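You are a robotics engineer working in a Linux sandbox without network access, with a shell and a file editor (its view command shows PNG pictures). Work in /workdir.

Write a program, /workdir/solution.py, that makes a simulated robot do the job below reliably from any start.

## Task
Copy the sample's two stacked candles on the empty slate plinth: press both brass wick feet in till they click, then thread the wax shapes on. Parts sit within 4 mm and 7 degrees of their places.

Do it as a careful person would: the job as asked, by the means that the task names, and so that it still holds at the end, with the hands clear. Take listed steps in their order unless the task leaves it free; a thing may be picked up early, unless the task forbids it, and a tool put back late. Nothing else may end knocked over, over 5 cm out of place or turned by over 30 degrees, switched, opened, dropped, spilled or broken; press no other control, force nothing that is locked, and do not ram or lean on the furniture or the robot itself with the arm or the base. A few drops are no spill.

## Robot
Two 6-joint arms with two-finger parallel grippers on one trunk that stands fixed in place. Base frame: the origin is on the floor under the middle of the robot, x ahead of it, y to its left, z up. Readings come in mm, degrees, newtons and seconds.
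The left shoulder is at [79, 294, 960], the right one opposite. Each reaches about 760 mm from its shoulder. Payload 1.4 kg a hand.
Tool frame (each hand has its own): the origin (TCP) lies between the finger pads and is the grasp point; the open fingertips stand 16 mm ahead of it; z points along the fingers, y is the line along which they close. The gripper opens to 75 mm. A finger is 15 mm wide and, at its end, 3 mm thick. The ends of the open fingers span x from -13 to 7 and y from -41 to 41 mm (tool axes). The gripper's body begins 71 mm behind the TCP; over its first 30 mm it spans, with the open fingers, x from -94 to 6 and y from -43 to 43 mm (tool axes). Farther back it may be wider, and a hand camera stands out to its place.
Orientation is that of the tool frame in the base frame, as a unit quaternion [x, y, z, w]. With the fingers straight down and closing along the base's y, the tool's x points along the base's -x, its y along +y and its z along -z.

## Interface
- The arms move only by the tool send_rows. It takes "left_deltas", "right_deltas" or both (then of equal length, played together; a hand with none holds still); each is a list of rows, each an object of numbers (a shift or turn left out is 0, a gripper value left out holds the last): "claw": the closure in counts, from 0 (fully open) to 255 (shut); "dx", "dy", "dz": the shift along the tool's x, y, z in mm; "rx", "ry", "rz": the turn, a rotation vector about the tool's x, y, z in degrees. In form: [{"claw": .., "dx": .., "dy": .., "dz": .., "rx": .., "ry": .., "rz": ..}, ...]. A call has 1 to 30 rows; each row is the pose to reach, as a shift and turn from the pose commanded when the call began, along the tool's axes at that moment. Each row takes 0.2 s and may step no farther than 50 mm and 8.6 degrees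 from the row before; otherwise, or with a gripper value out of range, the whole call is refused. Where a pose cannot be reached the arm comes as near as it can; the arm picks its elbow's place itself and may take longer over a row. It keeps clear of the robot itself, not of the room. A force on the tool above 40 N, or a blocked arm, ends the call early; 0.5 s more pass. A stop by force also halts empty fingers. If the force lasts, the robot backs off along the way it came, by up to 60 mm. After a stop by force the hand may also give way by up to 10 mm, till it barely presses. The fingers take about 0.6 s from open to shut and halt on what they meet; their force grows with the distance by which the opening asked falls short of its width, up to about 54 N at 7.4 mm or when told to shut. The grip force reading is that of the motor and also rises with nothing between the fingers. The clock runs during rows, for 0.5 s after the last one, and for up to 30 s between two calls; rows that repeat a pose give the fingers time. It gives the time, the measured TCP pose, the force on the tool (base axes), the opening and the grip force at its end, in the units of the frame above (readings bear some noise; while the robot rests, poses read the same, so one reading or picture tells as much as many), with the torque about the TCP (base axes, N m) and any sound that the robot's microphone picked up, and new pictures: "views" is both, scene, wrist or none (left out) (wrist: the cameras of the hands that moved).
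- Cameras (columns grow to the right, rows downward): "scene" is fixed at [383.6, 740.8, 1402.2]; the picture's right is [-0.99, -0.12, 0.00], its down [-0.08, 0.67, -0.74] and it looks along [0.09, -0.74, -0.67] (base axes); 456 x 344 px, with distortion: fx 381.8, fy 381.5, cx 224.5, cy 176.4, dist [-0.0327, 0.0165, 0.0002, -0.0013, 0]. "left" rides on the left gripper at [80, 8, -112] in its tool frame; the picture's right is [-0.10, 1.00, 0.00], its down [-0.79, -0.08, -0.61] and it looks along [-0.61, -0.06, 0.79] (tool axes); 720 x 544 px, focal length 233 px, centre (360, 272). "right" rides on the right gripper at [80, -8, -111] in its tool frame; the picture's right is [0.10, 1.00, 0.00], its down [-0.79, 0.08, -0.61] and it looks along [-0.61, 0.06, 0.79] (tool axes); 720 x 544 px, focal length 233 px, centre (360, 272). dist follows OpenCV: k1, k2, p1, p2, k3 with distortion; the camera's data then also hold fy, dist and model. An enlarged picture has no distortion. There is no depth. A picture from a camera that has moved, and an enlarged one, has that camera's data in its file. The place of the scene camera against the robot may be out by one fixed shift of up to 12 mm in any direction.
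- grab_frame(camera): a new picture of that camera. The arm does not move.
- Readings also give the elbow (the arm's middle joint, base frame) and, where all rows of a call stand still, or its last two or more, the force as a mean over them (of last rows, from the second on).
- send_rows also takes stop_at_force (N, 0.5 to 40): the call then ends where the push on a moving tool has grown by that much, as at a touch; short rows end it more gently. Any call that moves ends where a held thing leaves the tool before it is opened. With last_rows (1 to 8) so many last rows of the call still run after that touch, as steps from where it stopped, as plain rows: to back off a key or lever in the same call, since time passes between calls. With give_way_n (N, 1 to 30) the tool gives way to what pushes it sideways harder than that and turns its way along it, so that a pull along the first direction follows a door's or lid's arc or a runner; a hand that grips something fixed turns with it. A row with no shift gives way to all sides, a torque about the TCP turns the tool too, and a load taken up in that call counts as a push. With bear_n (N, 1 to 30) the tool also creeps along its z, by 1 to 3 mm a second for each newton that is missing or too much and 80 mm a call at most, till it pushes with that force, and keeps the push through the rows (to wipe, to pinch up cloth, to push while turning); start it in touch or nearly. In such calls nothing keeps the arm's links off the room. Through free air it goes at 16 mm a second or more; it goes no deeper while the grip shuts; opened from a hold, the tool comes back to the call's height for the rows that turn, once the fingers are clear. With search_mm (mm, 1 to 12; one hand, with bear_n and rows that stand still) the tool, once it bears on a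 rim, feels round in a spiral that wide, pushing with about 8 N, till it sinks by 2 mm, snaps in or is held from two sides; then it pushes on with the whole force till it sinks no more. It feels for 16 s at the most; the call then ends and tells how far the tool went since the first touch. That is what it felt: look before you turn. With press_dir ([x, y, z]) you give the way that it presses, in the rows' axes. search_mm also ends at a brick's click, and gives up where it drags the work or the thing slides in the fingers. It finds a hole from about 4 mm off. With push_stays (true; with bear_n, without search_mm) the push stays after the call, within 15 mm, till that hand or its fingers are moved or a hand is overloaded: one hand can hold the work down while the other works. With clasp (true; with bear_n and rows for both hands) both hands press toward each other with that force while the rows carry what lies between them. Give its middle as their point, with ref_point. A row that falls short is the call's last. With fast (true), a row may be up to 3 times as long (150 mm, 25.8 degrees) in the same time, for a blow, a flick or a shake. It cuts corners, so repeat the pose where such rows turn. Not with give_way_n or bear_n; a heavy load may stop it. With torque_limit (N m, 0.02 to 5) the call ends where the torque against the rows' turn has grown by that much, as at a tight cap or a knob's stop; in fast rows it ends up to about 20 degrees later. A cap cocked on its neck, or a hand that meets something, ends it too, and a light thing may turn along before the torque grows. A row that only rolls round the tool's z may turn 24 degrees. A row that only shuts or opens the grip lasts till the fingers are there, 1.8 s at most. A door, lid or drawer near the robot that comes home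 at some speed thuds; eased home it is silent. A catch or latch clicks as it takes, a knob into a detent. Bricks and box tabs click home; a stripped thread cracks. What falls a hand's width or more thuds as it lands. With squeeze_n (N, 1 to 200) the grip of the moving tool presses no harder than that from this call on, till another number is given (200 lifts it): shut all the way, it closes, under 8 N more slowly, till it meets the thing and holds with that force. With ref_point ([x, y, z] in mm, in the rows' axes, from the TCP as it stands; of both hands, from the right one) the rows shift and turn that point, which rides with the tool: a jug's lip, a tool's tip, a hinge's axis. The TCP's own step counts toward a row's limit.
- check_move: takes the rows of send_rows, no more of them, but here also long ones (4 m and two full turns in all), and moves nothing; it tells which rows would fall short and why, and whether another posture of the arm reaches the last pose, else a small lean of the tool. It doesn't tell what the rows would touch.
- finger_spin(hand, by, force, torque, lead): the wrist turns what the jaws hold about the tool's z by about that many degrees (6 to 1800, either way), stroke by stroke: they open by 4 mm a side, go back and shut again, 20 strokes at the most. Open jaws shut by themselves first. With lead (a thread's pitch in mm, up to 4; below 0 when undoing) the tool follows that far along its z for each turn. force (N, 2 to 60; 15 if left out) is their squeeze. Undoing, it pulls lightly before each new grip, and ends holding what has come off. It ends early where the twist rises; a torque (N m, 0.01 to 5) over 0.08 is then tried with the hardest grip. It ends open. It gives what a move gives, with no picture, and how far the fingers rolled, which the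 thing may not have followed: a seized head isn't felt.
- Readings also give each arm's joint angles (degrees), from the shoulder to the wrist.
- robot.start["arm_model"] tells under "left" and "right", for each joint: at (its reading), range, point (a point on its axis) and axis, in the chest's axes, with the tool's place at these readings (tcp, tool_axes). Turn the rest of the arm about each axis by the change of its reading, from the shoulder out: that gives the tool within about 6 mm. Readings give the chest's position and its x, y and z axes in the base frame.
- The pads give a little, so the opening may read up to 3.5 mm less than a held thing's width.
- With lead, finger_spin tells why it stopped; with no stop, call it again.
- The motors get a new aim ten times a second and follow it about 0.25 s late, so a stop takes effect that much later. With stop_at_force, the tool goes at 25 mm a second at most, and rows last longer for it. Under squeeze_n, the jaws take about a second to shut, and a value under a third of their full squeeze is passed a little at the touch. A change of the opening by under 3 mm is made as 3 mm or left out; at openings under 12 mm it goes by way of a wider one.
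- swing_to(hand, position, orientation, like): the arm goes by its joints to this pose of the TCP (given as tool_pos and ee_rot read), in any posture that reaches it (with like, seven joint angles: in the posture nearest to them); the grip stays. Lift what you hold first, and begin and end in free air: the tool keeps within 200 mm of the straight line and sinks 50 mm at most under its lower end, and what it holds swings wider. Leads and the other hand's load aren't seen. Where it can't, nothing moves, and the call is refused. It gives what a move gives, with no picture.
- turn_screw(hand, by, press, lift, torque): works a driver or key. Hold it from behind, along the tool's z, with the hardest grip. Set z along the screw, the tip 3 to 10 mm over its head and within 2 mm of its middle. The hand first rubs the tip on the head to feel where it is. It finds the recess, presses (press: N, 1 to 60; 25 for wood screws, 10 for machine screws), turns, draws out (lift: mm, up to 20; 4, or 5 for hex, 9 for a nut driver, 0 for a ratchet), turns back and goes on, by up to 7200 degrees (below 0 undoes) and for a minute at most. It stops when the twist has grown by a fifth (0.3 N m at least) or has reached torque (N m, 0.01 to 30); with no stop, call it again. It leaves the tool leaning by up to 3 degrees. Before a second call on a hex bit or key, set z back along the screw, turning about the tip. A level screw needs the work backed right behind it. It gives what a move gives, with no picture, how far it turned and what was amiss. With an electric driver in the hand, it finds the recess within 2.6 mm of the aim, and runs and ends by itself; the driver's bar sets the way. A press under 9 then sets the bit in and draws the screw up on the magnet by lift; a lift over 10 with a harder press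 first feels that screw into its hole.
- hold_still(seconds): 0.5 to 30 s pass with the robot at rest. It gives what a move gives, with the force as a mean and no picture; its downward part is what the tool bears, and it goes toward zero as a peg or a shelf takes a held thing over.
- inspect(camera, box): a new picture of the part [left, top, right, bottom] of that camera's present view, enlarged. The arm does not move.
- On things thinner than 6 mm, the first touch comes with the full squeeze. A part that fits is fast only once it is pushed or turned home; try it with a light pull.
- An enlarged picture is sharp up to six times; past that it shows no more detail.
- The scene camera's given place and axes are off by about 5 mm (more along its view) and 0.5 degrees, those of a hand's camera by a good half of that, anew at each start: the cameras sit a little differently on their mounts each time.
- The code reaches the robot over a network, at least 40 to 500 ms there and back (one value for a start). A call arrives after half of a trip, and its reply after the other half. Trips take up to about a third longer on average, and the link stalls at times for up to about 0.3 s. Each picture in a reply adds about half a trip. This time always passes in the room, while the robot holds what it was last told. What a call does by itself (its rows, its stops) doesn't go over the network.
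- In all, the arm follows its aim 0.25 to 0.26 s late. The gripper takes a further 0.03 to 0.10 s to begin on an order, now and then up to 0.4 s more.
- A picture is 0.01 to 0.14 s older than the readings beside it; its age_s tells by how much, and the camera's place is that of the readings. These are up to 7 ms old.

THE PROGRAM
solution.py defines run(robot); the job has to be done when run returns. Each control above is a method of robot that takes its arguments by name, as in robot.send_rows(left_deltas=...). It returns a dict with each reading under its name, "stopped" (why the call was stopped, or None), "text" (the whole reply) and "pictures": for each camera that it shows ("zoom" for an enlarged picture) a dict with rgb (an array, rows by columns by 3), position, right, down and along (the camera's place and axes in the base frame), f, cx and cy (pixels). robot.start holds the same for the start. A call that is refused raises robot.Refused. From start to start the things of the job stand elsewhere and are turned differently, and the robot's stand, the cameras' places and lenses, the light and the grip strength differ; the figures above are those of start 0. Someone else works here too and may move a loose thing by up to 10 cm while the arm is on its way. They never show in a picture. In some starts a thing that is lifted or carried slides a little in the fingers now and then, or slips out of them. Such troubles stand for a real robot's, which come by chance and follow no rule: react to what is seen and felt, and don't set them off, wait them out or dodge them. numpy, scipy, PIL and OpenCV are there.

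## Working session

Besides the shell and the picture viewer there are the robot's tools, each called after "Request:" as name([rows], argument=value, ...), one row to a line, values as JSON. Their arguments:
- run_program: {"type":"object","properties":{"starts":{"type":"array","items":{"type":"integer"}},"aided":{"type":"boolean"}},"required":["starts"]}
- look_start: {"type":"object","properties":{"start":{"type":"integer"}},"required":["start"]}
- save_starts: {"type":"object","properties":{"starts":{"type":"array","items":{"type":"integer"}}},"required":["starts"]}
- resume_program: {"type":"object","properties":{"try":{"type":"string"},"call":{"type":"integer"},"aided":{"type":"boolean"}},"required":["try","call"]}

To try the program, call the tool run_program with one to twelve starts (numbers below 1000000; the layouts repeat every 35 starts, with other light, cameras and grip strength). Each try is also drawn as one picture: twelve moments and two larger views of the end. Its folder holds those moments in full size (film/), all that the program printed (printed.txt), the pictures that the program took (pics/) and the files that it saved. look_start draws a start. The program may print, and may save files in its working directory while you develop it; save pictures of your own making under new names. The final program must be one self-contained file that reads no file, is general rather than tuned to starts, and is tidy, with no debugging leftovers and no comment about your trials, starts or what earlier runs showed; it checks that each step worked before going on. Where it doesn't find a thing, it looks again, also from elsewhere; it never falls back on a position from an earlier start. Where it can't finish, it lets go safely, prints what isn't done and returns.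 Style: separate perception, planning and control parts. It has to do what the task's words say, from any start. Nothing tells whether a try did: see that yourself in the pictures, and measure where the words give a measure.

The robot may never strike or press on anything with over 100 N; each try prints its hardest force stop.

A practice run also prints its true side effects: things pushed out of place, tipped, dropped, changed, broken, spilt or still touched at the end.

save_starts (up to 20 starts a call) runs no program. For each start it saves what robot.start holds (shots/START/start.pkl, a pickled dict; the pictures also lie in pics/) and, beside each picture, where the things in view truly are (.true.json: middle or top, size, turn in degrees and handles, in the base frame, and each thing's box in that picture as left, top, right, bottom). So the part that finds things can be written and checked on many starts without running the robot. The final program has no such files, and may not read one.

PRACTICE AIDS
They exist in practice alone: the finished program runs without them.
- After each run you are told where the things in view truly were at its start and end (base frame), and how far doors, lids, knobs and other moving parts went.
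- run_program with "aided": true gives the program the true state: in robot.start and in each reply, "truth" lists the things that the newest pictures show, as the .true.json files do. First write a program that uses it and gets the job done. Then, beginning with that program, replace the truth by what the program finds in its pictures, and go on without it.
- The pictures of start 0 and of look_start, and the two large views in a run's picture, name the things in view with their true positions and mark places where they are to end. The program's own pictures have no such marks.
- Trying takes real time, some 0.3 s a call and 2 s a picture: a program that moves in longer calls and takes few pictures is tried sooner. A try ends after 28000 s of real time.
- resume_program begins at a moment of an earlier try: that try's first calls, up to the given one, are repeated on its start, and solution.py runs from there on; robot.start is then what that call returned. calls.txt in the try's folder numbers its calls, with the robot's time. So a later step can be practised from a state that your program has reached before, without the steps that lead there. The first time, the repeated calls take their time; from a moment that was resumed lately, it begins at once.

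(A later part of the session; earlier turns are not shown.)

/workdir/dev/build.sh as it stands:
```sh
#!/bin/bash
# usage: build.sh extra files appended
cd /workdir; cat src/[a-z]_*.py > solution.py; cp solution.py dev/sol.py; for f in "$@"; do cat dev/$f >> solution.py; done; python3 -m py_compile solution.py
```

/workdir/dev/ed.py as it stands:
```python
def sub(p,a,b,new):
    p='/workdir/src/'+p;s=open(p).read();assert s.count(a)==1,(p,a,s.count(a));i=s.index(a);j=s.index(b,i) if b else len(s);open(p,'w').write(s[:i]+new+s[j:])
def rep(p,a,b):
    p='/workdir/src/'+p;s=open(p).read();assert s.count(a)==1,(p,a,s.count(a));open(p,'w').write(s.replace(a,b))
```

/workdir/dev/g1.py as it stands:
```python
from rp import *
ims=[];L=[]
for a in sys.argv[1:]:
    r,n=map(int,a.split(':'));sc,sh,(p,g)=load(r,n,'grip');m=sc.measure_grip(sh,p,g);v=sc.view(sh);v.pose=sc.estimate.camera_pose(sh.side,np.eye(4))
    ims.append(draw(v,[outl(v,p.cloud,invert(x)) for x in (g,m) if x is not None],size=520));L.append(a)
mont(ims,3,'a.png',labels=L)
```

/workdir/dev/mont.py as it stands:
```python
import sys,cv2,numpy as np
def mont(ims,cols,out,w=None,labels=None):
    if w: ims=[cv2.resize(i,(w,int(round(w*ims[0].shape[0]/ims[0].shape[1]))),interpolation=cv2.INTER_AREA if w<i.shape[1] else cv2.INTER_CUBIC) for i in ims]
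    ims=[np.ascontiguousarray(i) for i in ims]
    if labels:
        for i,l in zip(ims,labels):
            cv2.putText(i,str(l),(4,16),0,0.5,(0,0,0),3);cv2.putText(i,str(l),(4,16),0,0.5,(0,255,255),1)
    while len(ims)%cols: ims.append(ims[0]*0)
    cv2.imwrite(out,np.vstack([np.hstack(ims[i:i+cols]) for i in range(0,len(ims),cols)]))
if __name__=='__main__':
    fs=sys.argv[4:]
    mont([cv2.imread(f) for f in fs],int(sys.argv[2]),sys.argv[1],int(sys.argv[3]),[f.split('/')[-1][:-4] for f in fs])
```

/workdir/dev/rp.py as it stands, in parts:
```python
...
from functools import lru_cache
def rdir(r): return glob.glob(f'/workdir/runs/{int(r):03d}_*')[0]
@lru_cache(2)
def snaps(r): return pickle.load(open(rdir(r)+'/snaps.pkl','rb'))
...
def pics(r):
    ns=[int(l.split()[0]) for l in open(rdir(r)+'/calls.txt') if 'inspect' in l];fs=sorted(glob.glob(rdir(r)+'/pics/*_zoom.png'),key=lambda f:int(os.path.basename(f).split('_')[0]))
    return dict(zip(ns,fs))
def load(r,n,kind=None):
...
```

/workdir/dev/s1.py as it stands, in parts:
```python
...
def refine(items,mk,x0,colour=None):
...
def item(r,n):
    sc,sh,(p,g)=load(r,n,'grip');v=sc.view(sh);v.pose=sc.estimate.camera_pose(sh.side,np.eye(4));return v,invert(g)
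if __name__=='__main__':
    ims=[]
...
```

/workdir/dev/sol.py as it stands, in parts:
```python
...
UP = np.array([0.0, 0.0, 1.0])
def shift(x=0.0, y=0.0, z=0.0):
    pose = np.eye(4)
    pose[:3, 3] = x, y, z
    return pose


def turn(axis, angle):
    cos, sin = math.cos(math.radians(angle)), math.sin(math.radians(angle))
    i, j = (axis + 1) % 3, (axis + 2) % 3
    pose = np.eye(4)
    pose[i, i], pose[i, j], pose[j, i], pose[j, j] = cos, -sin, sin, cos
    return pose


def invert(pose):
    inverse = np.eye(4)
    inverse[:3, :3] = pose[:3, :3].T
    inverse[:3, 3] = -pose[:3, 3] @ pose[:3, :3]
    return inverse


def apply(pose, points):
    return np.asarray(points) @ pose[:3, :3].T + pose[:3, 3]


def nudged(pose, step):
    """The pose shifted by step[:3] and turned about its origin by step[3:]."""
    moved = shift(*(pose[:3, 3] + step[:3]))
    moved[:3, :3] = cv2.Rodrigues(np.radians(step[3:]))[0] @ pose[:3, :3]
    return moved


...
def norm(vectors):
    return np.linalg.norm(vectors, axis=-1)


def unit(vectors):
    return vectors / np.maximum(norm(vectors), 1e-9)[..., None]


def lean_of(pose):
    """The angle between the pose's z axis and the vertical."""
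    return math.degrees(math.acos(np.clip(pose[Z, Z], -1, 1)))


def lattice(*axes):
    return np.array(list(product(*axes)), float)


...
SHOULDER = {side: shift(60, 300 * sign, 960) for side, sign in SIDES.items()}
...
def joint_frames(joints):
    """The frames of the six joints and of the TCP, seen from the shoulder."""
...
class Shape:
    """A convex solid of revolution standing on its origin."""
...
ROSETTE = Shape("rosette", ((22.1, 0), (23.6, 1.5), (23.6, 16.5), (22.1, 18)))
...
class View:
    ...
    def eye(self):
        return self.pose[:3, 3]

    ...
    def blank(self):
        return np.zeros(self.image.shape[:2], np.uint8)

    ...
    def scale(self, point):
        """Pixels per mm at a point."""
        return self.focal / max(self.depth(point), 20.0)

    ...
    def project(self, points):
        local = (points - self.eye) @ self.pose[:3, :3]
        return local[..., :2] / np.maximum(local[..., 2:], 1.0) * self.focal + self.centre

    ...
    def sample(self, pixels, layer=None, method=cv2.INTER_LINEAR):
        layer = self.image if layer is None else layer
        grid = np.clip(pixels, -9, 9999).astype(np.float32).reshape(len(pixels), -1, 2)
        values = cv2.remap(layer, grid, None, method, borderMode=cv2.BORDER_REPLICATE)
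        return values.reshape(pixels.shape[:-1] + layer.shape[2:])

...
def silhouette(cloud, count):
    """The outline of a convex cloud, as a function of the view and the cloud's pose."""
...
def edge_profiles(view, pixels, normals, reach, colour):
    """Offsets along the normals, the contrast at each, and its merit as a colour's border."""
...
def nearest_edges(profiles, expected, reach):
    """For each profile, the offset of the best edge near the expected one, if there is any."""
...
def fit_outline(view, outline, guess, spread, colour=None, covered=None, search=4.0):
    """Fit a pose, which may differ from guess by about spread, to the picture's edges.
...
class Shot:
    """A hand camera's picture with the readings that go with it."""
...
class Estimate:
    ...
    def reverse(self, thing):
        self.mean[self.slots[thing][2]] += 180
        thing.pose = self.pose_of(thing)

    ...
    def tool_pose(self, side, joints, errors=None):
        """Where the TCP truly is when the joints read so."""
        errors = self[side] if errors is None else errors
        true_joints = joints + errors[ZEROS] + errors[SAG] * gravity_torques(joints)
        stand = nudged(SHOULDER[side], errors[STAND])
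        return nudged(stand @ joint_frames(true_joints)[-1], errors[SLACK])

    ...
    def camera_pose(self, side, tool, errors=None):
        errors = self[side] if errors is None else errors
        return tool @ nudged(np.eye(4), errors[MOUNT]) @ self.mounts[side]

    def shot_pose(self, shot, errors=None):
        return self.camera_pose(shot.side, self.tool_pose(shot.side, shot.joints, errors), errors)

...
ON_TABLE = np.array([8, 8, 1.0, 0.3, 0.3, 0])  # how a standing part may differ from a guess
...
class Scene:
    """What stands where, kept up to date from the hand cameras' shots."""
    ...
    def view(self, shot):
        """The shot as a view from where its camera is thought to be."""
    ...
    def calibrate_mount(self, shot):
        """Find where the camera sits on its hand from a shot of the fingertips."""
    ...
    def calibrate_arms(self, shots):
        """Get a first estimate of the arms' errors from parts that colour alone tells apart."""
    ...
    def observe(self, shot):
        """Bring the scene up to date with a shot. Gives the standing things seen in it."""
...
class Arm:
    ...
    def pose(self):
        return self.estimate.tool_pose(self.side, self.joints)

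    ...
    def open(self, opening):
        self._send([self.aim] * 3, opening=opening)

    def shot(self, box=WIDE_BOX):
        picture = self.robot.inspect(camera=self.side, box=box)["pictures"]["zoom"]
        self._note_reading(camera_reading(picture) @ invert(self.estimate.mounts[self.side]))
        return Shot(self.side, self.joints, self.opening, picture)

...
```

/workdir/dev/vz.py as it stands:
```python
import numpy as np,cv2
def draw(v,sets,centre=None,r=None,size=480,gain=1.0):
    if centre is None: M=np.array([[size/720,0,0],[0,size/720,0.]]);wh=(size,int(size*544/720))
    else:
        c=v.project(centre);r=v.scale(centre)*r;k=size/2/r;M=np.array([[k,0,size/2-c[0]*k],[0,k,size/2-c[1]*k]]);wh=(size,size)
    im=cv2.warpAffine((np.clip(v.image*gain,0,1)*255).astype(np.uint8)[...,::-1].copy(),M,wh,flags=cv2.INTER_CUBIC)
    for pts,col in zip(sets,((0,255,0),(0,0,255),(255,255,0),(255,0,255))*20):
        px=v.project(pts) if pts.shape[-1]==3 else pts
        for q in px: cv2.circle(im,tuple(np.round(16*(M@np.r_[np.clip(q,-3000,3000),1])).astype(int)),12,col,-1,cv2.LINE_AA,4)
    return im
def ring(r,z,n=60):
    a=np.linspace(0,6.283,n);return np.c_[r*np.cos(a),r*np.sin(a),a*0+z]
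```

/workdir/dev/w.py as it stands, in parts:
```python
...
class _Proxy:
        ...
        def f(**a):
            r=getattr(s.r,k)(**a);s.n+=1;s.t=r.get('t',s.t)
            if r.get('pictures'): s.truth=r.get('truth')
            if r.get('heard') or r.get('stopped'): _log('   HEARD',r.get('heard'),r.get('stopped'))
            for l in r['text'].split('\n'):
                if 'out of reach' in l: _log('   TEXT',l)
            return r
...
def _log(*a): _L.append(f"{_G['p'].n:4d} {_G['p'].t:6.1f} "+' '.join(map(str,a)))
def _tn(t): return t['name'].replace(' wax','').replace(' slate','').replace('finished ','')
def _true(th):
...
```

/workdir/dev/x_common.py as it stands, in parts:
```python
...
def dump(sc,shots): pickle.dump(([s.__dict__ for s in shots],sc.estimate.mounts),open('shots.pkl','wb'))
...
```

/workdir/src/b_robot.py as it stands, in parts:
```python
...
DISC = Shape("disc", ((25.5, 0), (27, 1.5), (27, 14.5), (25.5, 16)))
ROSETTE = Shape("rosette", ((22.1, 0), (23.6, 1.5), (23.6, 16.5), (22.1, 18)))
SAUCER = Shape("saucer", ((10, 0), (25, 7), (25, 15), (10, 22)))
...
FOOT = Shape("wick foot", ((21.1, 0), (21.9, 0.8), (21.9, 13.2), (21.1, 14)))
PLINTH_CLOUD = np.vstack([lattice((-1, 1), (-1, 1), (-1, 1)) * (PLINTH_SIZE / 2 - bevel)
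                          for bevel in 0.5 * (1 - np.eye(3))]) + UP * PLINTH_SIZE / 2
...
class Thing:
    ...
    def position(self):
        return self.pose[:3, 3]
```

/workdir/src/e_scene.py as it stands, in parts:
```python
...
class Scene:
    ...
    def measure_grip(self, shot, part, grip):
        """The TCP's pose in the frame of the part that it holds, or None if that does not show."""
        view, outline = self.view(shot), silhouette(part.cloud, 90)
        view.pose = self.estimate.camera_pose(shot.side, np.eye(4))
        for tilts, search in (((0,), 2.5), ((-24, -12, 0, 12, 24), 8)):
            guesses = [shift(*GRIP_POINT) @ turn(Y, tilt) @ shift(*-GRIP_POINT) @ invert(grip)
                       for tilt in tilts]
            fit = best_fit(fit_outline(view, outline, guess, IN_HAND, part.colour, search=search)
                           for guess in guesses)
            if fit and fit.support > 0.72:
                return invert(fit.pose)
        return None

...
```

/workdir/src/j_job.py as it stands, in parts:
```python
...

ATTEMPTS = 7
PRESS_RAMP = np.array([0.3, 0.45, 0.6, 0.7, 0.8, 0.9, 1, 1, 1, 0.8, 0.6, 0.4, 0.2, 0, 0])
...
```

View /workdir/dev/a.png

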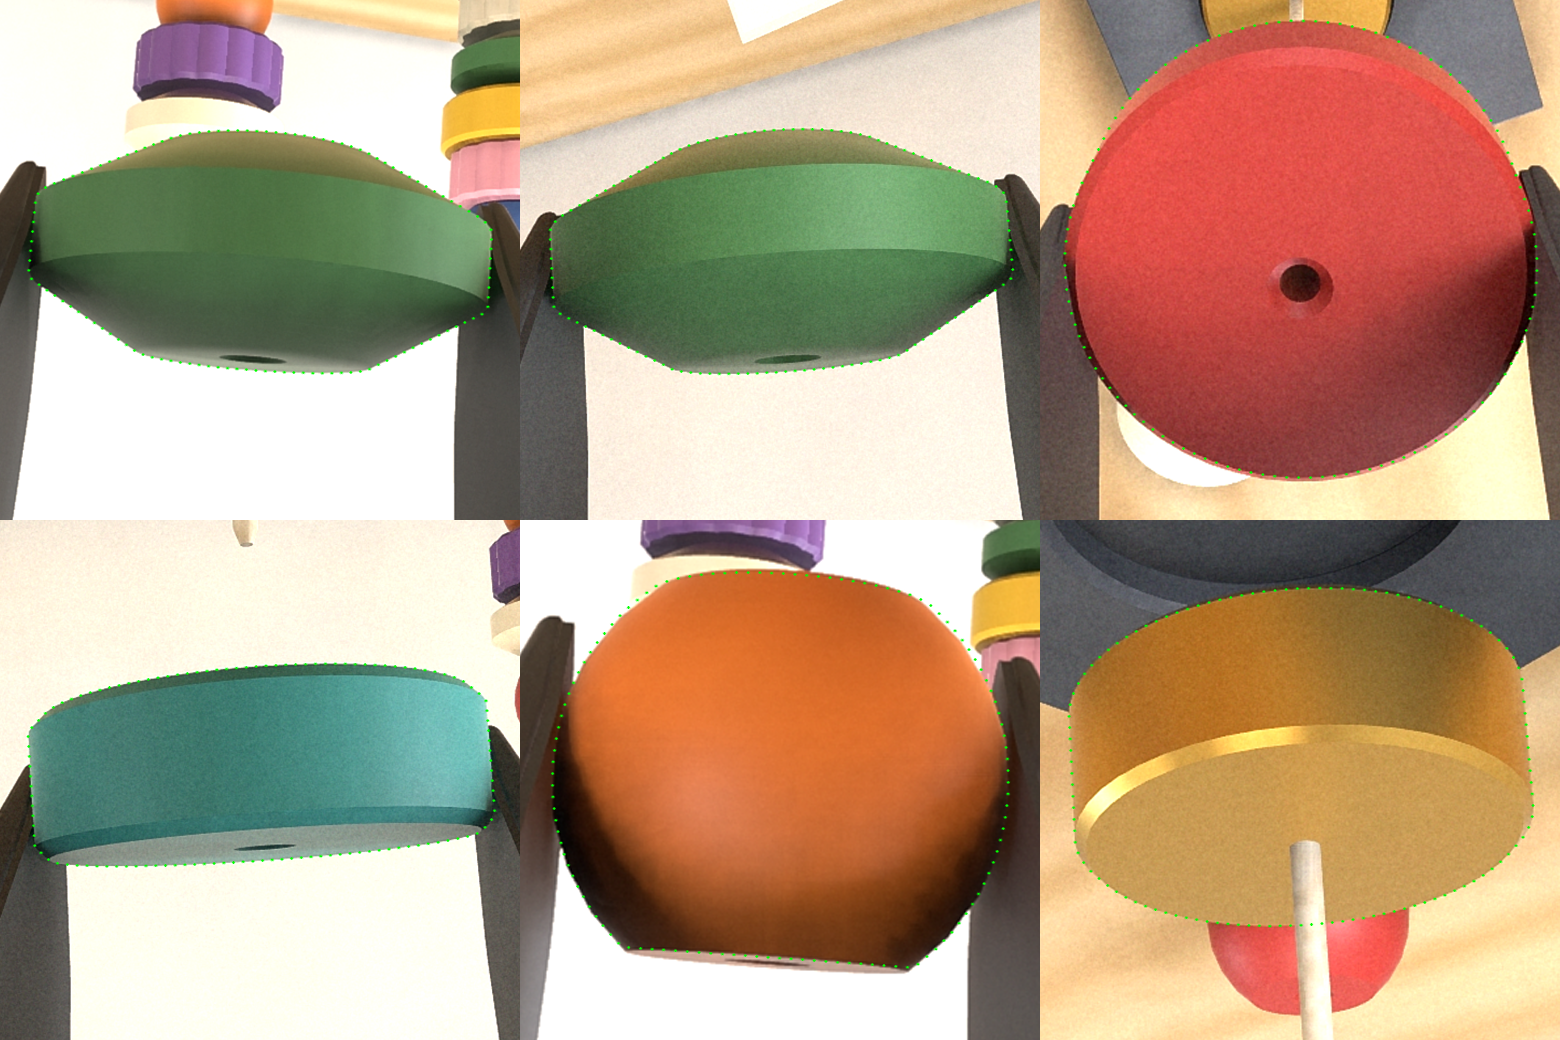

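```bash
cd /workdir/dev; cat > s2.py <<'E'
from s1 import *
I={}
for run,L in (('013',(('orange ball',30),('blue cone',44))),('014',(('cream rosette',11),('pink rosette',18)))):
    sh,m=pickle.load(open(f'../runs/{run}_start0/shots.pkl','rb'));sh=[Shot(**s) for s in sh]
    sc=Scene(m);sc.calibrate_mount(sh[0]);sc.calibrate_arms(sh[:7])
    for s in sh[:10]: sc.observe(s)
    for name,n in L:
        x=[t for t in sc.wax if t.name==name][0]
        for s in sh[n:n+3]: sc.observe(s)
        I[name]=(sc.view(s),x.pose);x.state='gone'
ims=refine([I['orange ball'],item(15,244)],lambda x:Shape('',((x[0],0),(x[1],x[2]),(x[3],x[4]),(19,15),(x[3],30-x[4]),(x[1],30-x[2]),(x[0],30))).cloud,(11.6,16.1,5,18.3,10))
ims+=refine([I['blue cone']],lambda x:Shape('',((15.5,0),(17,x[0]),(17,x[1]),(x[2],26))).cloud,(1,9.5,6.4))
def ros(x):
    a=np.linspace(0,math.tau,64,endpoint=False)
    return Shape('',((22.1,0),(23.6,1.5),(23.6,16.5),(22.1,18))).cloud
for n in ('cream rosette','pink rosette'):
    v,p=I[n];f=fit_outline(v,silhouette(ROSETTE.cloud,90),p,ON_TABLE);p=f.pose
    g=lattice(np.linspace(-26,26,520),np.linspace(-26,26,520),(16.5,)).reshape(520,520,3);im=(np.clip(v.sample(v.project(apply(p,g)))*1.1,0,1)*255).astype(np.uint8)[...,::-1].copy()
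    for r in (24,22): 
        for a in np.linspace(0,6.283,200): im[int(259.5+r*9.98*np.sin(a)+.5),int(259.5+r*9.98*np.cos(a)+.5)]=(255,0,0)
    ims.append(im)
mont(ims,3,'a.png');pickle.dump(I,open('I.pkl','wb'))
E
python3 s2.py
```

```text
[11.87 16.46  5.06 18.57 10.59] med 0.04 [array([ 0.54, -0.6 , -0.18]), array([-1.1 ,  0.02,  0.7 ])]
[0.98 9.93 6.47] med 0.011 [array([-2.98,  0.36,  0.94])]
```

View /workdir/dev/a.png

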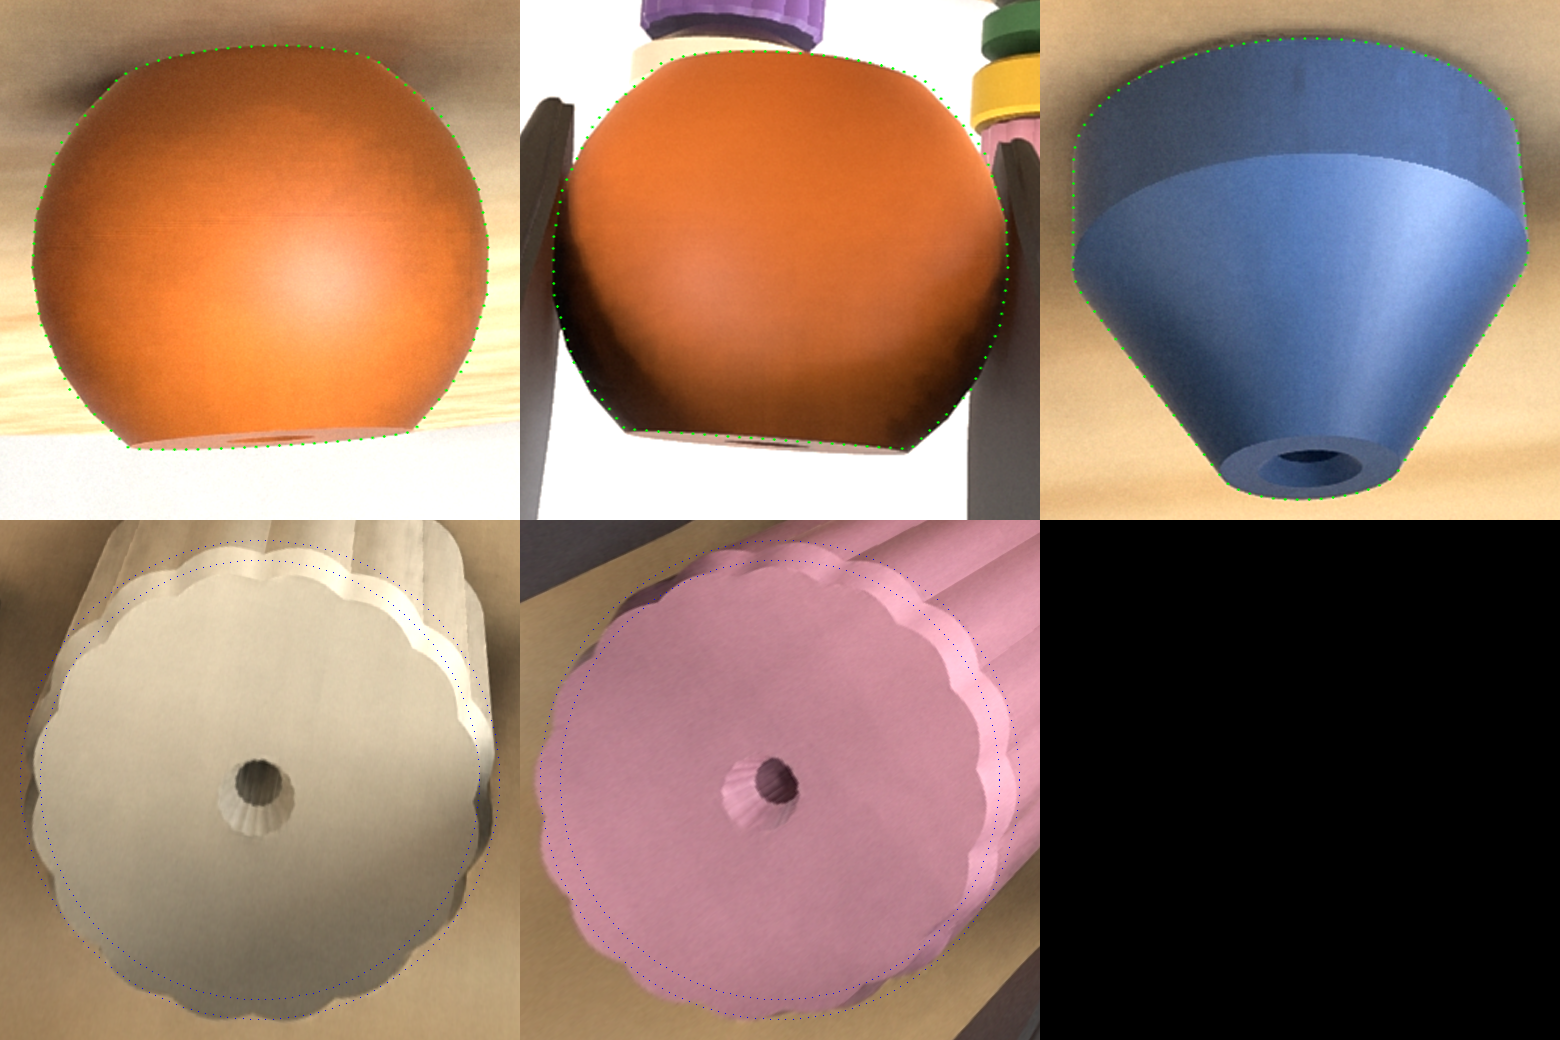

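```bash
cd /workdir/dev; cat > s3.py <<'E'
from s1 import *
I=pickle.load(open('I.pkl','rb'))
for x0 in ((11.6,15.6,4.2,18.1,9.3),(11.6,16.1,5,18.3,10),(12,17,6,18.5,11)):
  ims=refine([I['orange ball']],lambda x:Shape('',((x[0],0),(x[1],x[2]),(x[3],x[4]),(19,15),(x[3],30-x[4]),(x[1],30-x[2]),(x[0],30))).cloud,x0)
# rosette: radial profile of the far top edge and near chamfer edge
for n in ('cream rosette','pink rosette'):
    v,p=I[n];p=fit_outline(v,silhouette(ROSETTE.cloud,90),p,ON_TABLE).pose
    d=apply(invert(p),v.eye);a0=math.atan2(-d[1],-d[0]);A=a0+np.radians(np.arange(-50,50,1.5));R=np.arange(20,24,0.05)
    g=np.stack([np.cos(A)[:,None]*R,np.sin(A)[:,None]*R,0*A[:,None]*R+18],-1);im=v.sample(v.project(apply(p,g)))
    print(R[norm(gaussian_filter1d(im,3,axis=1,order=1)).argmax(1)])
E
python3 s3.py
```

```text
[11.61 14.7   2.97 18.11  8.53] med 0.02 [array([ 0.08, -0.1 , -0.11])]
[11.75 16.25  4.64 18.49 10.54] med 0.015 [array([ 0.3 , -0.33, -0.14])]
[11.74 16.23  4.62 18.49 10.53] med 0.015 [array([ 0.29, -0.33, -0.14])]
[22.5  22.45 22.5  22.45 22.45 22.45 22.35 22.   21.7  21.85 21.75 21.85 22.   22.3  22.45 22.5  22.55 22.6  22.45 22.4  22.25 22.05 21.95 21.75 21.65 21.8  22.   22.2  22.35 22.35 22.55 22.55 22.55
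 22.45 22.35 22.2  22.05 21.85 21.65 21.55 21.8  22.   22.15 22.3  22.4  22.45 22.45 22.4  22.4  22.25 22.15 21.95 21.75 21.55 21.5  21.75 21.95 22.1  22.2  22.25 22.35 22.4  22.4  22.35 22.25 22.25
 22.2 ]
[21.45 21.7  21.8  22.05 22.2  22.25 22.25 22.2  22.2  22.2  22.05 21.85 21.8  21.55 21.3  21.55 21.75 21.9  22.05 22.2  22.3  22.4  22.35 22.3  22.3  22.15 21.95 21.85 21.6  21.45 21.55 21.8  22.05
 22.15 22.25 22.3  22.4  22.45 22.35 22.35 22.2  22.05 21.9  21.7  21.45 21.65 21.85 22.1  22.2  22.35 22.4  22.35 22.35 22.35 22.25 22.25 21.95 21.75 21.6  21.6  21.65 21.9  21.85 22.15 22.2  22.4
 22.35]
```

```bash
cd /workdir/dev; cat > s3.py <<'E'
from s1 import *
I=pickle.load(open('I.pkl','rb'))
for x0 in ((12,16.5,5,12),(11.6,16.2,4.5,11)):
  ims=refine([I['orange ball']],lambda x:Shape('',((x[0],0),(x[1],x[2]),(19,x[3]),(19,30-x[3]),(x[1],30-x[2]),(x[0],30))).cloud,x0)
for n in ('cream rosette','pink rosette'):
    v,p=I[n];p=fit_outline(v,silhouette(ROSETTE.cloud,90),p,ON_TABLE).pose
    d=apply(invert(p),v.eye);a0=math.atan2(d[1],d[0]);A=a0+np.radians(np.arange(-60,60,1.5));B=a0+np.radians(np.arange(0,360,1.5))
    def curves(x,da=0):
        R,c,dep,ph,cz=x[:5];P=nudged(p,x[5:]);out=[]
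        for a,r,z in ((A+da,R,cz),(A+da,R,18-cz),(B+da,R-c,18)):
            g=r*(1-dep*(1-abs(np.cos(8*(a-ph)))));out.append(np.c_[g*np.cos(a),g*np.sin(a),0*a+z])
        return v.project(apply(P,np.vstack(out)))
    best=None
    for ph in np.arange(6)*math.tau/96:
        x=np.r_[23.9,1.5,0.04,ph,1.5,np.zeros(6)];s=v.scale(p[:3,3])
        for w in (0.6,0.4,0.3,0.2,.2,.2):
            px=curves(x);nr=unit(curves(x,1e-3)-px)[:,::-1]*(1,-1);o,f=nearest_edges(edge_profiles(v,px,nr,1.3*w*s,None),0.0,w*s);e=px+nr*o[:,None]
            r=least_squares(lambda x:(((curves(x)-e)*nr).sum(1)/s)[f],x,loss='cauchy',f_scale=0.05);x=r.x
        k=(abs(r.fun)<0.05).sum()
        if best is None or k>best[0]: best=(k,len(px),x[:5]*(1,1,100,1,1),x[5:],np.median(abs(r.fun)))
    print(best)
E
python3 s3.py
```

```text
[12.09 16.7   5.25 11.58] med 0.025 [array([ 1.19, -1.3 , -0.3 ])]
[12.09 16.71  5.27 11.6 ] med 0.025 [array([ 1.18, -1.29, -0.3 ])]
(np.int64(371), 400, array([23.71,  1.54,  4.37,  0.24,  1.51]), array([-0.52, -0.01,  0.69, -0.06,  0.07, -3.75]), np.float64(0.011319052448593549))
(np.int64(379), 400, array([23.54,  1.5 ,  4.39,  0.37,  1.54]), array([-0.54,  0.82,  0.7 , -0.02, -0.28, -3.57]), np.float64(0.010596757340573169))
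```

```bash
cd /workdir/dev; python3 - <<'E'
from ed import *
sub('b_robot.py','ROSETTE = Shape','PLINTH_CLOUD =','''ROSETTE = Shape("rosette", ((21.7, 0), (23.2, 1.5), (23.2, 16.5), (21.7, 18)))
SAUCER = Shape("saucer", ((13, 0), (25, 7), (25, 15), (13, 22)))
BALL = Shape("ball", ((11.75, 0), (16.25, 4.6), (18.5, 10.5), (19, 15),
                      (18.5, 19.5), (16.25, 25.4), (11.75, 30)))
CONE = Shape("cone", ((16, 0), (17, 1), (17, 10), (6.5, 26)))
FOOT = Shape("wick foot", ((21, 0), (22, 1), (22, 13), (21, 14)))
''')
rep('e_scene.py','''        view.pose = self.estimate.camera_pose(shot.side, np.eye(4))
''','''        view.pose, view.hand = self.estimate.camera_pose(shot.side, np.eye(4)), view.blank()
''')
E
./build.sh w.py; cat > rr.py <<'E'
from rp import *
np.set_printoptions(precision=1,suppress=True,linewidth=200)
def tn(t): return t['name'].replace(' wax','').replace(' slate','').replace('finished ','')
def true(sh,th):
    c=[t for t in sh.truth or [] if tn(t)==th.name]
    return min(c,key=lambda t:norm(np.array(t['centre'])[:2]-th.position[:2])) if c else None
def replay(r,upto=1e9):
    """yields (kind, scene, shot, result, before)"""
    K=list(snaps(r));first=[load(r,*k) for k in K[:14]];sc=Scene(first[0][0].estimate.mounts);ok={}
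    for _,sh,_ in first: ok[sh.side]=ok.get(sh.side) or sc.calibrate_mount(sh)
    sc.calibrate_arms([sh for _,sh,_ in first]);last=[t.state for t in sc.things]
    for n,kind in K:
        if n>upto: break
        old,sh,args=load(r,n,kind);D=sc.estimate.tool_pose(sh.side,sh.joints)@invert(old.estimate.tool_pose(sh.side,sh.joints))
        if all(w.pose is not None for w in sc.wicks+old.wicks) and sc.wicks[0].seat is None and norm(sc.wicks[0].position-old.wicks[0].position)>30: sc.wicks.reverse();sc.things[-2:]=sc.wicks
        for i,(t,o) in enumerate(zip(sc.things,old.things)):
            t.seat=o.seat
            if o.state=='held' or last[i]=='held': t.state,t.pose=o.state,D@o.pose
            last[i]=o.state
        before=[(t.state,None if t.pose is None else t.pose.copy()) for t in sc.things]
        if kind=='observe': yield kind,sc,sh,sc.observe(sh),before
        elif kind=='grip': p=sc.things[old.things.index(args[0])];yield kind,sc,sh,(p,args[1],sc.measure_grip(sh,p,args[1])),before
if __name__=='__main__':
  ALL=[]
  for r in [a for a in sys.argv[1:] if a!='-v']:
    g=None;done=set();out=[]
    for kind,sc,sh,res,before in replay(r):
        if true(sh,sc.plinth) if sc.plinth.pose is not None else 0: tp=true(sh,sc.plinth)
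        if kind=='grip': g=res+(true(sh,res[0]),)
        elif g:
            p,g0,g1,t=g;g=None
            if p in done or not t: continue
            done.add(p);T=sc.estimate.tool_pose(sh.side,sh.joints);P=shift(*tp['centre'][:2],740)@turn(Z,tp['yaw']);w=apply(sc.plinth.pose@invert(P),t['centre']);ax=np.array([np.cross(T[:3,1],UP),T[:3,1],UP])
            e=[ax@(apply(T@invert(x),(0,0,71 if p.shape is FOOT else p.shape.height/2))-w) if x is not None else np.full(3,np.nan) for x in (g0,g1)];out.append(np.r_[e[0],e[1]])
            if '-v' in sys.argv or not norm(e[1][:2])<2: print(r,sh.n,p.name,f'lean {math.degrees(math.asin(g0[0,2])):.0f}',*e,'tilt',t['tilt'],None if g1 is None else round(lean_of(T@invert(g1)),1),'P' if sc.plinth in res else '')
    ALL+=out
  print('mean',np.nanmean(ALL,0),'sd',np.nanstd(ALL,0))
E
time python3 rr.py 15 -v
```

```text
15 55 footed wick lean 45 [ 1.1 -0.8 -1. ] [-0.6 -0.8  1.1] tilt 0 0.8 P
15 106 footed wick lean 30 [ 1.2  0.  -1.4] [-0.4  0.4  0.5] tilt 0 0.2 P
15 140 red disc lean -12 [-0.2  0.1 -0.3] [0.3 0.1 1.2] tilt 0 1.1 P
15 168 teal disc lean 50 [ 0.5 -0.1 -0. ] [-0.8 -0.1 -0.2] tilt 0 0.1 P
15 214 cream rosette lean -12 [-0.3 -0.  -0.3] [-0.5  0.1  0.9] tilt 0 5.3 P
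15 245 orange ball lean 45 [-0.2  0.4 -0.6] [-1.1  0.5  0.5] tilt 0 0.4 P
15 275 green saucer lean 45 [ 1.   0.  -0.3] [-0.9  0.1  0.7] tilt 0 0.1 
mean [ 0.4 -0.1 -0.5 -0.6  0.   0.6] sd [0.6 0.3 0.4 0.4 0.4 0.4]
real	0m33.180s
user	0m55.770s
sys	0m0.326s
```

```bash
cd /workdir/dev; python3 - <<'E'
from ed import *
rep('j_job.py','ATTEMPTS = 7','ATTEMPTS = 5')
E
./build.sh w.py
```

```text
(no output)
```

Request:
run_program(starts=[2,4,5,6], aided=true)

```text
start 2: the program ran to its end; ended at 827 s after 475 calls; force stops 0; side effects: none; picture: runs/016_start2/film.png
truly, at the start (base frame, mm): empty slate plinth middle [473.0, 18.0, 750.0], turned -85.0 degrees; red wax disc middle [314.0, -5.0, 748.0], turned -116.0 degrees; cream wax rosette middle [391.0, 210.0, 749.0], turned -115.0 degrees; green wax saucer middle [404.0, -254.0, 751.0], turned 44.0 degrees; yellow wax disc middle [527.0, 434.0, 748.0], turned -49.0 degrees; pink wax rosette middle [262.0, -127.0, 749.0], turned -99.0 degrees; blue wax cone middle [556.0, 263.0, 753.0], turned -114.0 degrees; teal wax disc middle [357.0, 340.0, 748.0], turned -9.0 degrees; orange wax ball middle [437.0, -401.0, 755.0], turned 78.0 degrees; purple wax rosette middle [353.0, -101.0, 749.0], turned -98.0 degrees; cream wax saucer middle [525.0, 178.0, 751.0], turned 112.0 degrees; red wax ball middle [576.0, -119.0, 755.0], turned -112.0 degrees; footed wick middle [326.0, 116.0, 811.0], turned 26.0 degrees; footed wick middle [245.0, -262.0, 811.0], turned 179.0 degrees; sample sign middle [703.0, -43.0, 766.0], turned -78.0 degrees
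truly, at the end (base frame, mm): empty slate plinth middle [473.0, 18.0, 750.0], turned -85.0 degrees; red wax disc middle [469.0, 70.0, 777.0], turned 13.0 degrees; cream wax rosette middle [469.0, 69.0, 794.0], turned -24.0 degrees; green wax saucer middle [469.0, 70.0, 814.0], turned 14.0 degrees; yellow wax disc middle [469.0, 70.0, 833.0], turned -69.0 degrees; pink wax rosette middle [469.0, 70.0, 850.0], turned -23.0 degrees; blue wax cone middle [469.0, 70.0, 872.0], turned -134.0 degrees; teal wax disc middle [479.0, -33.0, 777.0], turned -56.0 degrees; orange wax ball middle [478.0, -34.0, 800.0], turned 129.0 degrees; purple wax rosette middle [479.0, -33.0, 824.0], turned -108.0 degrees; cream wax saucer middle [478.0, -34.0, 844.0], turned 132.0 degrees; red wax ball middle [478.0, -33.0, 870.0], turned -108.0 degrees; footed wick middle [468.0, 70.0, 826.0], turned 0.0 degrees; footed wick middle [478.0, -33.0, 826.0], turned -131.0 degrees
Trying again: stopped in row 5 (left hand): the held thing left the tool; the commanded pose is now the measured one.
Trying again: stopped in row 5 (left hand): the held thing left the tool; the commanded pose is now the measured one.
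RESULT OK calls 475 t 827.0 cpu 29

start 4: the program ran to its end; ended at 1002 s after 483 calls; force stops 0; side effects: none; picture: runs/016_start4/film.png
truly, at the start (base frame, mm): empty slate plinth middle [570.0, 37.0, 750.0], turned 94.0 degrees; red wax disc middle [356.0, -200.0, 748.0], turned 100.0 degrees; cream wax rosette middle [287.0, 253.0, 749.0], turned -121.0 degrees; green wax saucer middle [376.0, 15.0, 751.0], turned 50.0 degrees; yellow wax disc middle [406.0, 350.0, 748.0], turned -5.0 degrees; pink wax rosette middle [460.0, -23.0, 749.0], turned -120.0 degrees; blue wax cone middle [386.0, 156.0, 753.0], turned 56.0 degrees; teal wax disc middle [538.0, 453.0, 748.0], turned -133.0 degrees; orange wax ball middle [333.0, -327.0, 755.0], turned -24.0 degrees; purple wax rosette middle [435.0, -137.0, 749.0], turned -58.0 degrees; cream wax saucer middle [583.0, 338.0, 751.0], turned -129.0 degrees; red wax ball middle [513.0, -139.0, 755.0], turned -111.0 degrees; footed wick middle [519.0, 221.0, 811.0], turned -41.0 degrees; footed wick middle [462.0, -313.0, 811.0], turned 28.0 degrees; sample sign middle [683.0, -127.0, 766.0], turned -100.0 degrees
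truly, at the end (base frame, mm): empty slate plinth middle [570.0, 37.0, 750.0], turned 94.0 degrees; red wax disc middle [574.0, -15.0, 777.0], turned 170.0 degrees; cream wax rosette middle [573.0, -16.0, 794.0], turned 155.0 degrees; green wax saucer middle [574.0, -14.0, 814.0], turned 30.0 degrees; yellow wax disc middle [574.0, -15.0, 833.0], turned -66.0 degrees; pink wax rosette middle [574.0, -14.0, 850.0], turned -120.0 degrees; blue wax cone middle [574.0, -14.0, 872.0], turned 36.0 degrees; teal wax disc middle [568.0, 89.0, 777.0], turned -163.0 degrees; orange wax ball middle [568.0, 89.0, 800.0], turned 26.0 degrees; purple wax rosette middle [568.0, 89.0, 824.0], turned -38.0 degrees; cream wax saucer middle [568.0, 89.0, 844.0], turned -159.0 degrees; red wax ball middle [568.0, 89.0, 870.0], turned -129.0 degrees; footed wick middle [567.0, 89.0, 826.0], turned -47.0 degrees; footed wick middle [574.0, -15.0, 826.0], turned 104.0 degrees
Trying again: the red ball is not where it was.
RESULT OK calls 483 t 1001.2 cpu 26

start 5: the program ran to its end; ended at 853 s after 444 calls; force stops 0; side effects: none; picture: runs/016_start5/film.png
truly, at the start (base frame, mm): empty slate plinth middle [397.0, -20.0, 750.0], turned -24.0 degrees; red wax disc middle [321.0, -263.0, 748.0], turned -74.0 degrees; cream wax rosette middle [413.0, 206.0, 749.0], turned -56.0 degrees; green wax saucer middle [224.0, -349.0, 751.0], turned -31.0 degrees; yellow wax disc middle [522.0, 416.0, 748.0], turned -28.0 degrees; pink wax rosette middle [222.0, -102.0, 749.0], turned -88.0 degrees; blue wax cone middle [291.0, 305.0, 753.0], turned -151.0 degrees; teal wax disc middle [352.0, 392.0, 748.0], turned -167.0 degrees; orange wax ball middle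 [479.0, -300.0, 755.0], turned 111.0 degrees; purple wax rosette middle [350.0, -149.0, 749.0], turned -82.0 degrees; cream wax saucer middle [204.0, -21.0, 751.0], turned -131.0 degrees; red wax ball middle [305.0, -370.0, 755.0], turned -150.0 degrees; footed wick middle [394.0, 125.0, 811.0], turned -37.0 degrees; footed wick middle [452.0, -228.0, 811.0], turned -94.0 degrees
truly, at the end (base frame, mm): empty slate plinth middle [397.0, -19.0, 750.0], turned -24.0 degrees; red wax disc middle [351.0, 3.0, 778.0], turned 55.0 degrees; cream wax rosette middle [351.0, 3.0, 795.0], turned -166.0 degrees; green wax saucer middle [351.0, 3.0, 815.0], turned 119.0 degrees; yellow wax disc middle [351.0, 2.0, 834.0], turned -87.0 degrees; pink wax rosette middle [351.0, 2.0, 851.0], turned 12.0 degrees; blue wax cone middle [350.0, 1.0, 873.0], turned 79.0 degrees; teal wax disc middle [446.0, -41.0, 777.0], turned -117.0 degrees; orange wax ball middle [445.0, -41.0, 800.0], turned 81.0 degrees; purple wax rosette middle [444.0, -41.0, 824.0], turned -82.0 degrees; cream wax saucer middle [445.0, -41.0, 844.0], turned 139.0 degrees; red wax ball middle [445.0, -40.0, 870.0], turned 150.0 degrees; footed wick middle [350.0, 2.0, 827.0], turned -40.0 degrees; footed wick middle [445.0, -41.0, 826.0], turned -79.0 degrees
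RESULT BAD footed wick [ 0.5 -0.2  1. ] tilt 0 calls 444 t 852.6 cpu 28

start 6: the program ran to its end; ended at 854 s after 470 calls; force stops 0; side effects: none; picture: runs/016_start6/film.png
truly, at the start (base frame, mm): empty slate plinth middle [480.0, -69.0, 750.0], turned -151.0 degrees; red wax disc middle [415.0, -371.0, 748.0], turned -136.0 degrees; cream wax rosette middle [316.0, 199.0, 749.0], turned -100.0 degrees; green wax saucer middle [265.0, -327.0, 751.0], turned -145.0 degrees; yellow wax disc middle [265.0, 344.0, 748.0], turned 164.0 degrees; pink wax rosette middle [297.0, -244.0, 749.0], turned -120.0 degrees; blue wax cone middle [278.0, 60.0, 753.0], turned 84.0 degrees; teal wax disc middle [293.0, -115.0, 748.0], turned 103.0 degrees; orange wax ball middle [393.0, -520.0, 755.0], turned -149.0 degrees; purple wax rosette middle [380.0, -227.0, 749.0], turned -86.0 degrees; cream wax saucer middle [412.0, 270.0, 751.0], turned 95.0 degrees; red wax ball middle [584.0, -264.0, 755.0], turned 31.0 degrees; footed wick middle [439.0, 106.0, 811.0], turned -129.0 degrees; footed wick middle [482.0, -208.0, 811.0], turned 116.0 degrees
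truly, at the end (base frame, mm): empty slate plinth middle [480.0, -69.0, 750.0], turned -151.0 degrees; red wax disc middle [527.0, -44.0, 777.0], turned 164.0 degrees; cream wax rosette middle [526.0, -44.0, 794.0], turned -50.0 degrees; green wax saucer middle [526.0, -45.0, 814.0], turned -111.0 degrees; yellow wax disc middle [527.0, -44.0, 833.0], turned 34.0 degrees; pink wax rosette middle [526.0, -45.0, 850.0], turned -99.0 degrees; blue wax cone middle [527.0, -44.0, 872.0], turned 45.0 degrees; teal wax disc middle [436.0, -94.0, 777.0], turned 144.0 degrees; orange wax ball middle [435.0, -93.0, 800.0], turned -8.0 degrees; purple wax rosette middle [435.0, -93.0, 824.0], turned -75.0 degrees; cream wax saucer middle [435.0, -94.0, 844.0], turned 105.0 degrees; red wax ball middle [434.0, -93.0, 870.0], turned 50.0 degrees; footed wick middle [526.0, -44.0, 826.0], turned -116.0 degrees; footed wick middle [435.0, -94.0, 826.0], turned 130.0 degrees
RESULT OK calls 470 t 854.0 cpu 28
```

```bash
cd /workdir/dev; python3 - <<'E'
s=open('rp.py').read()
s=s.replace("def rdir(r): return glob.glob(f'/workdir/runs/{int(r):03d}_*')[0]","def rdir(r):\n    a,_,b=str(r).partition('.');return glob.glob(f'/workdir/runs/{int(a):03d}_start{b or \"*\"}')[0]")
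open('rp.py','w').write(s)
s=open('g1.py').read().replace("r,n=map(int,a.split(':'))","r,n=a.split(':');n=int(n)");open('g1.py','w').write(s)
E
cat > ev.py <<'E'
import sys,glob,re
for a in sys.argv[1:]:
  a,_,b=a.partition('.')
  for d in sorted(glob.glob(f'/workdir/runs/{int(a):03d}_start{b or "*"}'),key=lambda d:int(d.split('start')[-1])):
    try: L=open(d+'/log.txt').read().split('\n')
    except OSError: print(d,'no log');continue
    print('#',d.split('/')[-1],L[-2][12:200]);cur='';over=0;grips=0
    for l in L+['9999    0.0 ==  end']:
        n=l[:4].strip()
        if '== ' in l:
            if over>1: print('  ',n,cur,'overs',over,'grips',grips)
            cur=l.split('==')[1].strip();over=grips=0
        over+='  over' in l;grips+='  grip' in l
        if 'SETBACK' in l or 'TEXT' in l or ('HEARD' in l and 'HEARD snap None' not in l) or 'now None' in l or ('via' in l and 'via None' not in l): print('  ',n,cur,'|',re.sub(r'stopped in row \d+ |; the commanded.*','',l[12:].strip())[:110])
        m=re.search(r'let go \[(.*)\]',l)
        if m and float(m[1].split()[2])>25: print('  ',n,cur,l[12:])
        if 'look #' in l and cur:
            ch=[c for c in re.findall(r'([a-z]+ ?[a-z]*:\w+>\w+@\[.*?\])',l.split('s ',1)[-1] if 's ' in l else '') if not c.startswith(cur+':missing>mounted')]
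            if ch: print('  ',n,'look',*[re.sub(r'\.\d*','',c).replace('standing','S').replace('missing','M') for c in ch])
E
python3 ev.py 16; grep -n -B12 -A3 "pop" ../runs/016_start5/log.txt | cut -c1-150
```

```text
# 016_start2 RESULT OK calls 475 t 827.0 cpu 29
   144 teal disc | HEARD None (left hand): the held thing left the tool
   144 teal disc | SETBACK (left hand): the held thing left the tool
   151 look teal disc:M>S@[377 341]
   163 teal disc | HEARD None (left hand): the held thing left the tool
   163 teal disc | SETBACK (left hand): the held thing left the tool
   169 look teal disc:M>S@[373 347]
# 016_start4 RESULT OK calls 483 t 1001.2 cpu 26
   379 pink rosette | HEARD pop None
   398 pink rosette | HEARD pop None
   402 pink rosette overs 4 grips 4
   411 look red ball:S>M@[ 506 -134]
   412 red ball | SETBACK the red ball is not where it was
   417 look red ball:M>S@[470 -51]
# 016_start5 RESULT BAD footed wick [ 0.5 -0.2  1. ] tilt 0 calls 444 t 852.6 cpu 28
   358 pink rosette | HEARD pop None
# 016_start6 RESULT OK calls 470 t 854.0 cpu 28
   221 cream rosette overs 5 grips 5
184- 335  657.5   settle 3 [-0.2 -0.2 -0.2]
185- 336  659.5   over [ 0.1  0.1 51.5]
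186- 337  662.1   let go [ 0.4 -0.1  3. ]
187- 340  665.1   look #340 right f645 n=1 P 0.1s cream saucer:missing>mounted@[445.5 -29.1]
188- 340  665.1 ==  pink rosette
189- 340  665.1   plan [224.2 -97. ] right h40 ease 0.74 lean -12.0 tcp [ 1.2 17.9] y 0.0 roll 0.0 via None 0.6s
190- 342  672.2   look #342 right f233 n=3 P 0.1s
191- 344  675.9   settle 1 [2.2 1.4 1.3]
192- 346  676.9   look #346 right f886 n=1 0.1s
193- 353  683.2   settle 7 [-0.9 -1.4 -1.2]
194- 355  685.2   settle 2 [ 0.6  0.8 -0.6]
195- 357  688.6   close 46.2
196: 358  690.2    HEARD pop None
197- 358  690.2   stance h140 low 0 ease 0.90
198- 360  696.2   look #360 right f486 n=1 P 0.1s
199- 363  698.9   grip #363 w 46.2 was lean -11.9 tcp [ 1.5 16.7] y 0.0 roll 0.0 now lean -15.2 tcp [ 2.4 15.6] y -0.1 roll -0.4
```

```bash
cd /workdir/dev; awk '$1>=355 && $1<=403' ../runs/016_start4/log.txt | cut -c1-150; awk '$1>=176 && $1<=222' ../runs/016_start6/log.txt | cut -c1-150; python3 - <<'E'
from rp import *
ims=[];L=[]
for r,ns in (('016.5',(342,346,360)),):
    for n in ns: ims.append(cv2.imread(pics(r)[n]));L.append(n)
mont(ims,3,'a.png',520,L)
sc,sh,_=load('016.5',346);print(sh.joints,sc.estimate.tool_pose(sh.side,sh.joints)[:3,3],sc.estimate.shot_pose(sh)[:3,3],[w.position for w in sc.wicks],(SHOULDER[sh.side]@joint_frames(sh.joints))[:,:3,3].round())
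E
```

```text
 355  752.2   close 46.6
 356  754.0   stance h30 low 0 ease 1.00
 358  756.6   look #358 right f658 n=1 P 0.1s
 361  761.8   grip #361 w 46.6 was lean 45.2 tcp [-3.8 17.6] y 0.0 roll 0.0 now lean 45.7 tcp [-1.  17.5] y -0.1 roll -0.0
 362  761.8   look #362 right f584 n=2 P 0.1s
 367  768.7   settle 5 [-0.2  0.1 -0.3]
 368  770.9   over [ 2.3  1.6 53.7]
 370  772.5   grip #370 w 46.6 was lean 45.7 tcp [-1.  17.5] y 0.0 roll 0.0 now lean 55.7 tcp [-3.2 17. ] y -0.2 roll 0.0
 371  772.5   look #371 right f563 n=2 P 0.1s
 378  781.2   settle 7 [-1.5  1.1  1.7]
 379  783.4    HEARD pop None
 379  783.4   over [ 2.3  0.1 53.7]
 380  785.0    HEARD snap None
 381  785.0   grip #381 w 46.6 was lean 55.7 tcp [-3.2 17. ] y 0.0 roll 0.0 now lean 57.0 tcp [-3.5 16.8] y -0.3 roll -0.0
 382  785.0   look #382 right f470 n=1 0.1s
 389  793.7   settle 7 [ 0.2 -0.9 -0.7]
 390  795.9   over [ 5.4  2.  55.1]
 392  797.5   grip #392 w 46.6 was lean 57.0 tcp [-3.5 16.8] y 0.0 roll 0.0 now lean 57.1 tcp [-3.5 16.8] y -0.3 roll -0.0
 393  797.5   look #393 right f471 n=1 0.1s
 397  803.2   settle 4 [-0.3 -0.  -0.2]
 398  805.4    HEARD pop None
 398  805.4   over [ 0.7 -0.5 45.1]
 399  808.0    HEARD snap None
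 399  808.0   let go [-2.4  0.2  1.8]
 402  811.4   look #402 right f458 n=1 0.1s pink rosette:missing>mounted@[566.5  -9. ]
 402  811.4 ==  red ball
 402  811.4   plan [ 506.1 -134.5] left h320 ease 0.99 lean 45.0 tcp [-4.2 17.1] y 0.0 roll 0.0 via None 0.2s
 181  384.9   settle 6 [-0.2 -0.5 -0. ]
 182  387.0   over [  4.1  -3.9 112. ]
 184  388.4   grip #184 w 46.2 was lean 44.8 tcp [-2.6 16.8] y 0.0 roll 0.0 now lean 44.8 tcp [-2.5 16.8] y 0.2 roll -0.3
 185  388.4   look #185 left f364 n=3 0.3s
 191  394.9   settle 6 [-0.2 -0.7 -0.1]
 192  396.9   over [  0.9  -3.1 111. ]
 194  398.3   grip #194 w 46.2 was lean 44.8 tcp [-2.5 16.8] y 0.0 roll 0.0 now lean 44.9 tcp [-2.6 16.8] y 0.1 roll -0.3
 195  398.3   look #195 left f363 n=3 0.2s
 198  402.1   settle 3 [-0.  -0.4 -0.6]
 199  404.1   over [  5.2  -3.9 111.4]
 201  405.6   grip #201 w 46.2 was lean 44.9 tcp [-2.6 16.8] y 0.0 roll 0.0 now lean 44.9 tcp [-2.5 16.8] y 0.2 roll -0.3
 202  405.6   look #202 left f366 n=3 0.2s
 207  411.1   settle 5 [ 0.1 -0.5 -0.5]
 208  413.2   over [  1.5  -0.7 110. ]
 210  414.6   grip #210 w 46.2 was lean 44.9 tcp [-2.5 16.8] y 0.0 roll 0.0 now lean 44.9 tcp [-2.6 16.8] y 0.1 roll -0.3
 211  414.6   look #211 left f363 n=3 0.2s
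 216  420.1   settle 5 [-0.2 -0.2  0.5]
 217  422.1   over [-1.2 -0.1 99.8]
 218  426.1   let go [-0.1  3.4  9.6]
 221  429.5   look #221 left f634 n=2 0.2s cream rosette:missing>mounted@[523.3 -44.8]
 221  429.5 ==  orange ball
 221  429.5   plan [ 389.2 -521.6] right h350 ease 0.98 lean -12.0 tcp [ 1.2 17.9] y 0.0 roll 0.0 via None 0.5s
[ 47.06080119  32.30065936 111.22814693  50.11251314  -1.24688353
   6.86405604] [226.46876581 -96.18091649 794.11380004] [ 191.11709168 -137.54575205  922.97711336] [array([445.53249446, -29.07133086, 755.        ]), array([349.40023302,  10.60975165, 755.        ])] [[  60. -300.  960.]
 [  74. -285.  960.]
 [ 170. -182. 1183.]
 [ 302.  -40. 1022.]
 [ 290.  -53.  950.]
 [ 290.  -53.  950.]
 [ 228. -107.  799.]]
```

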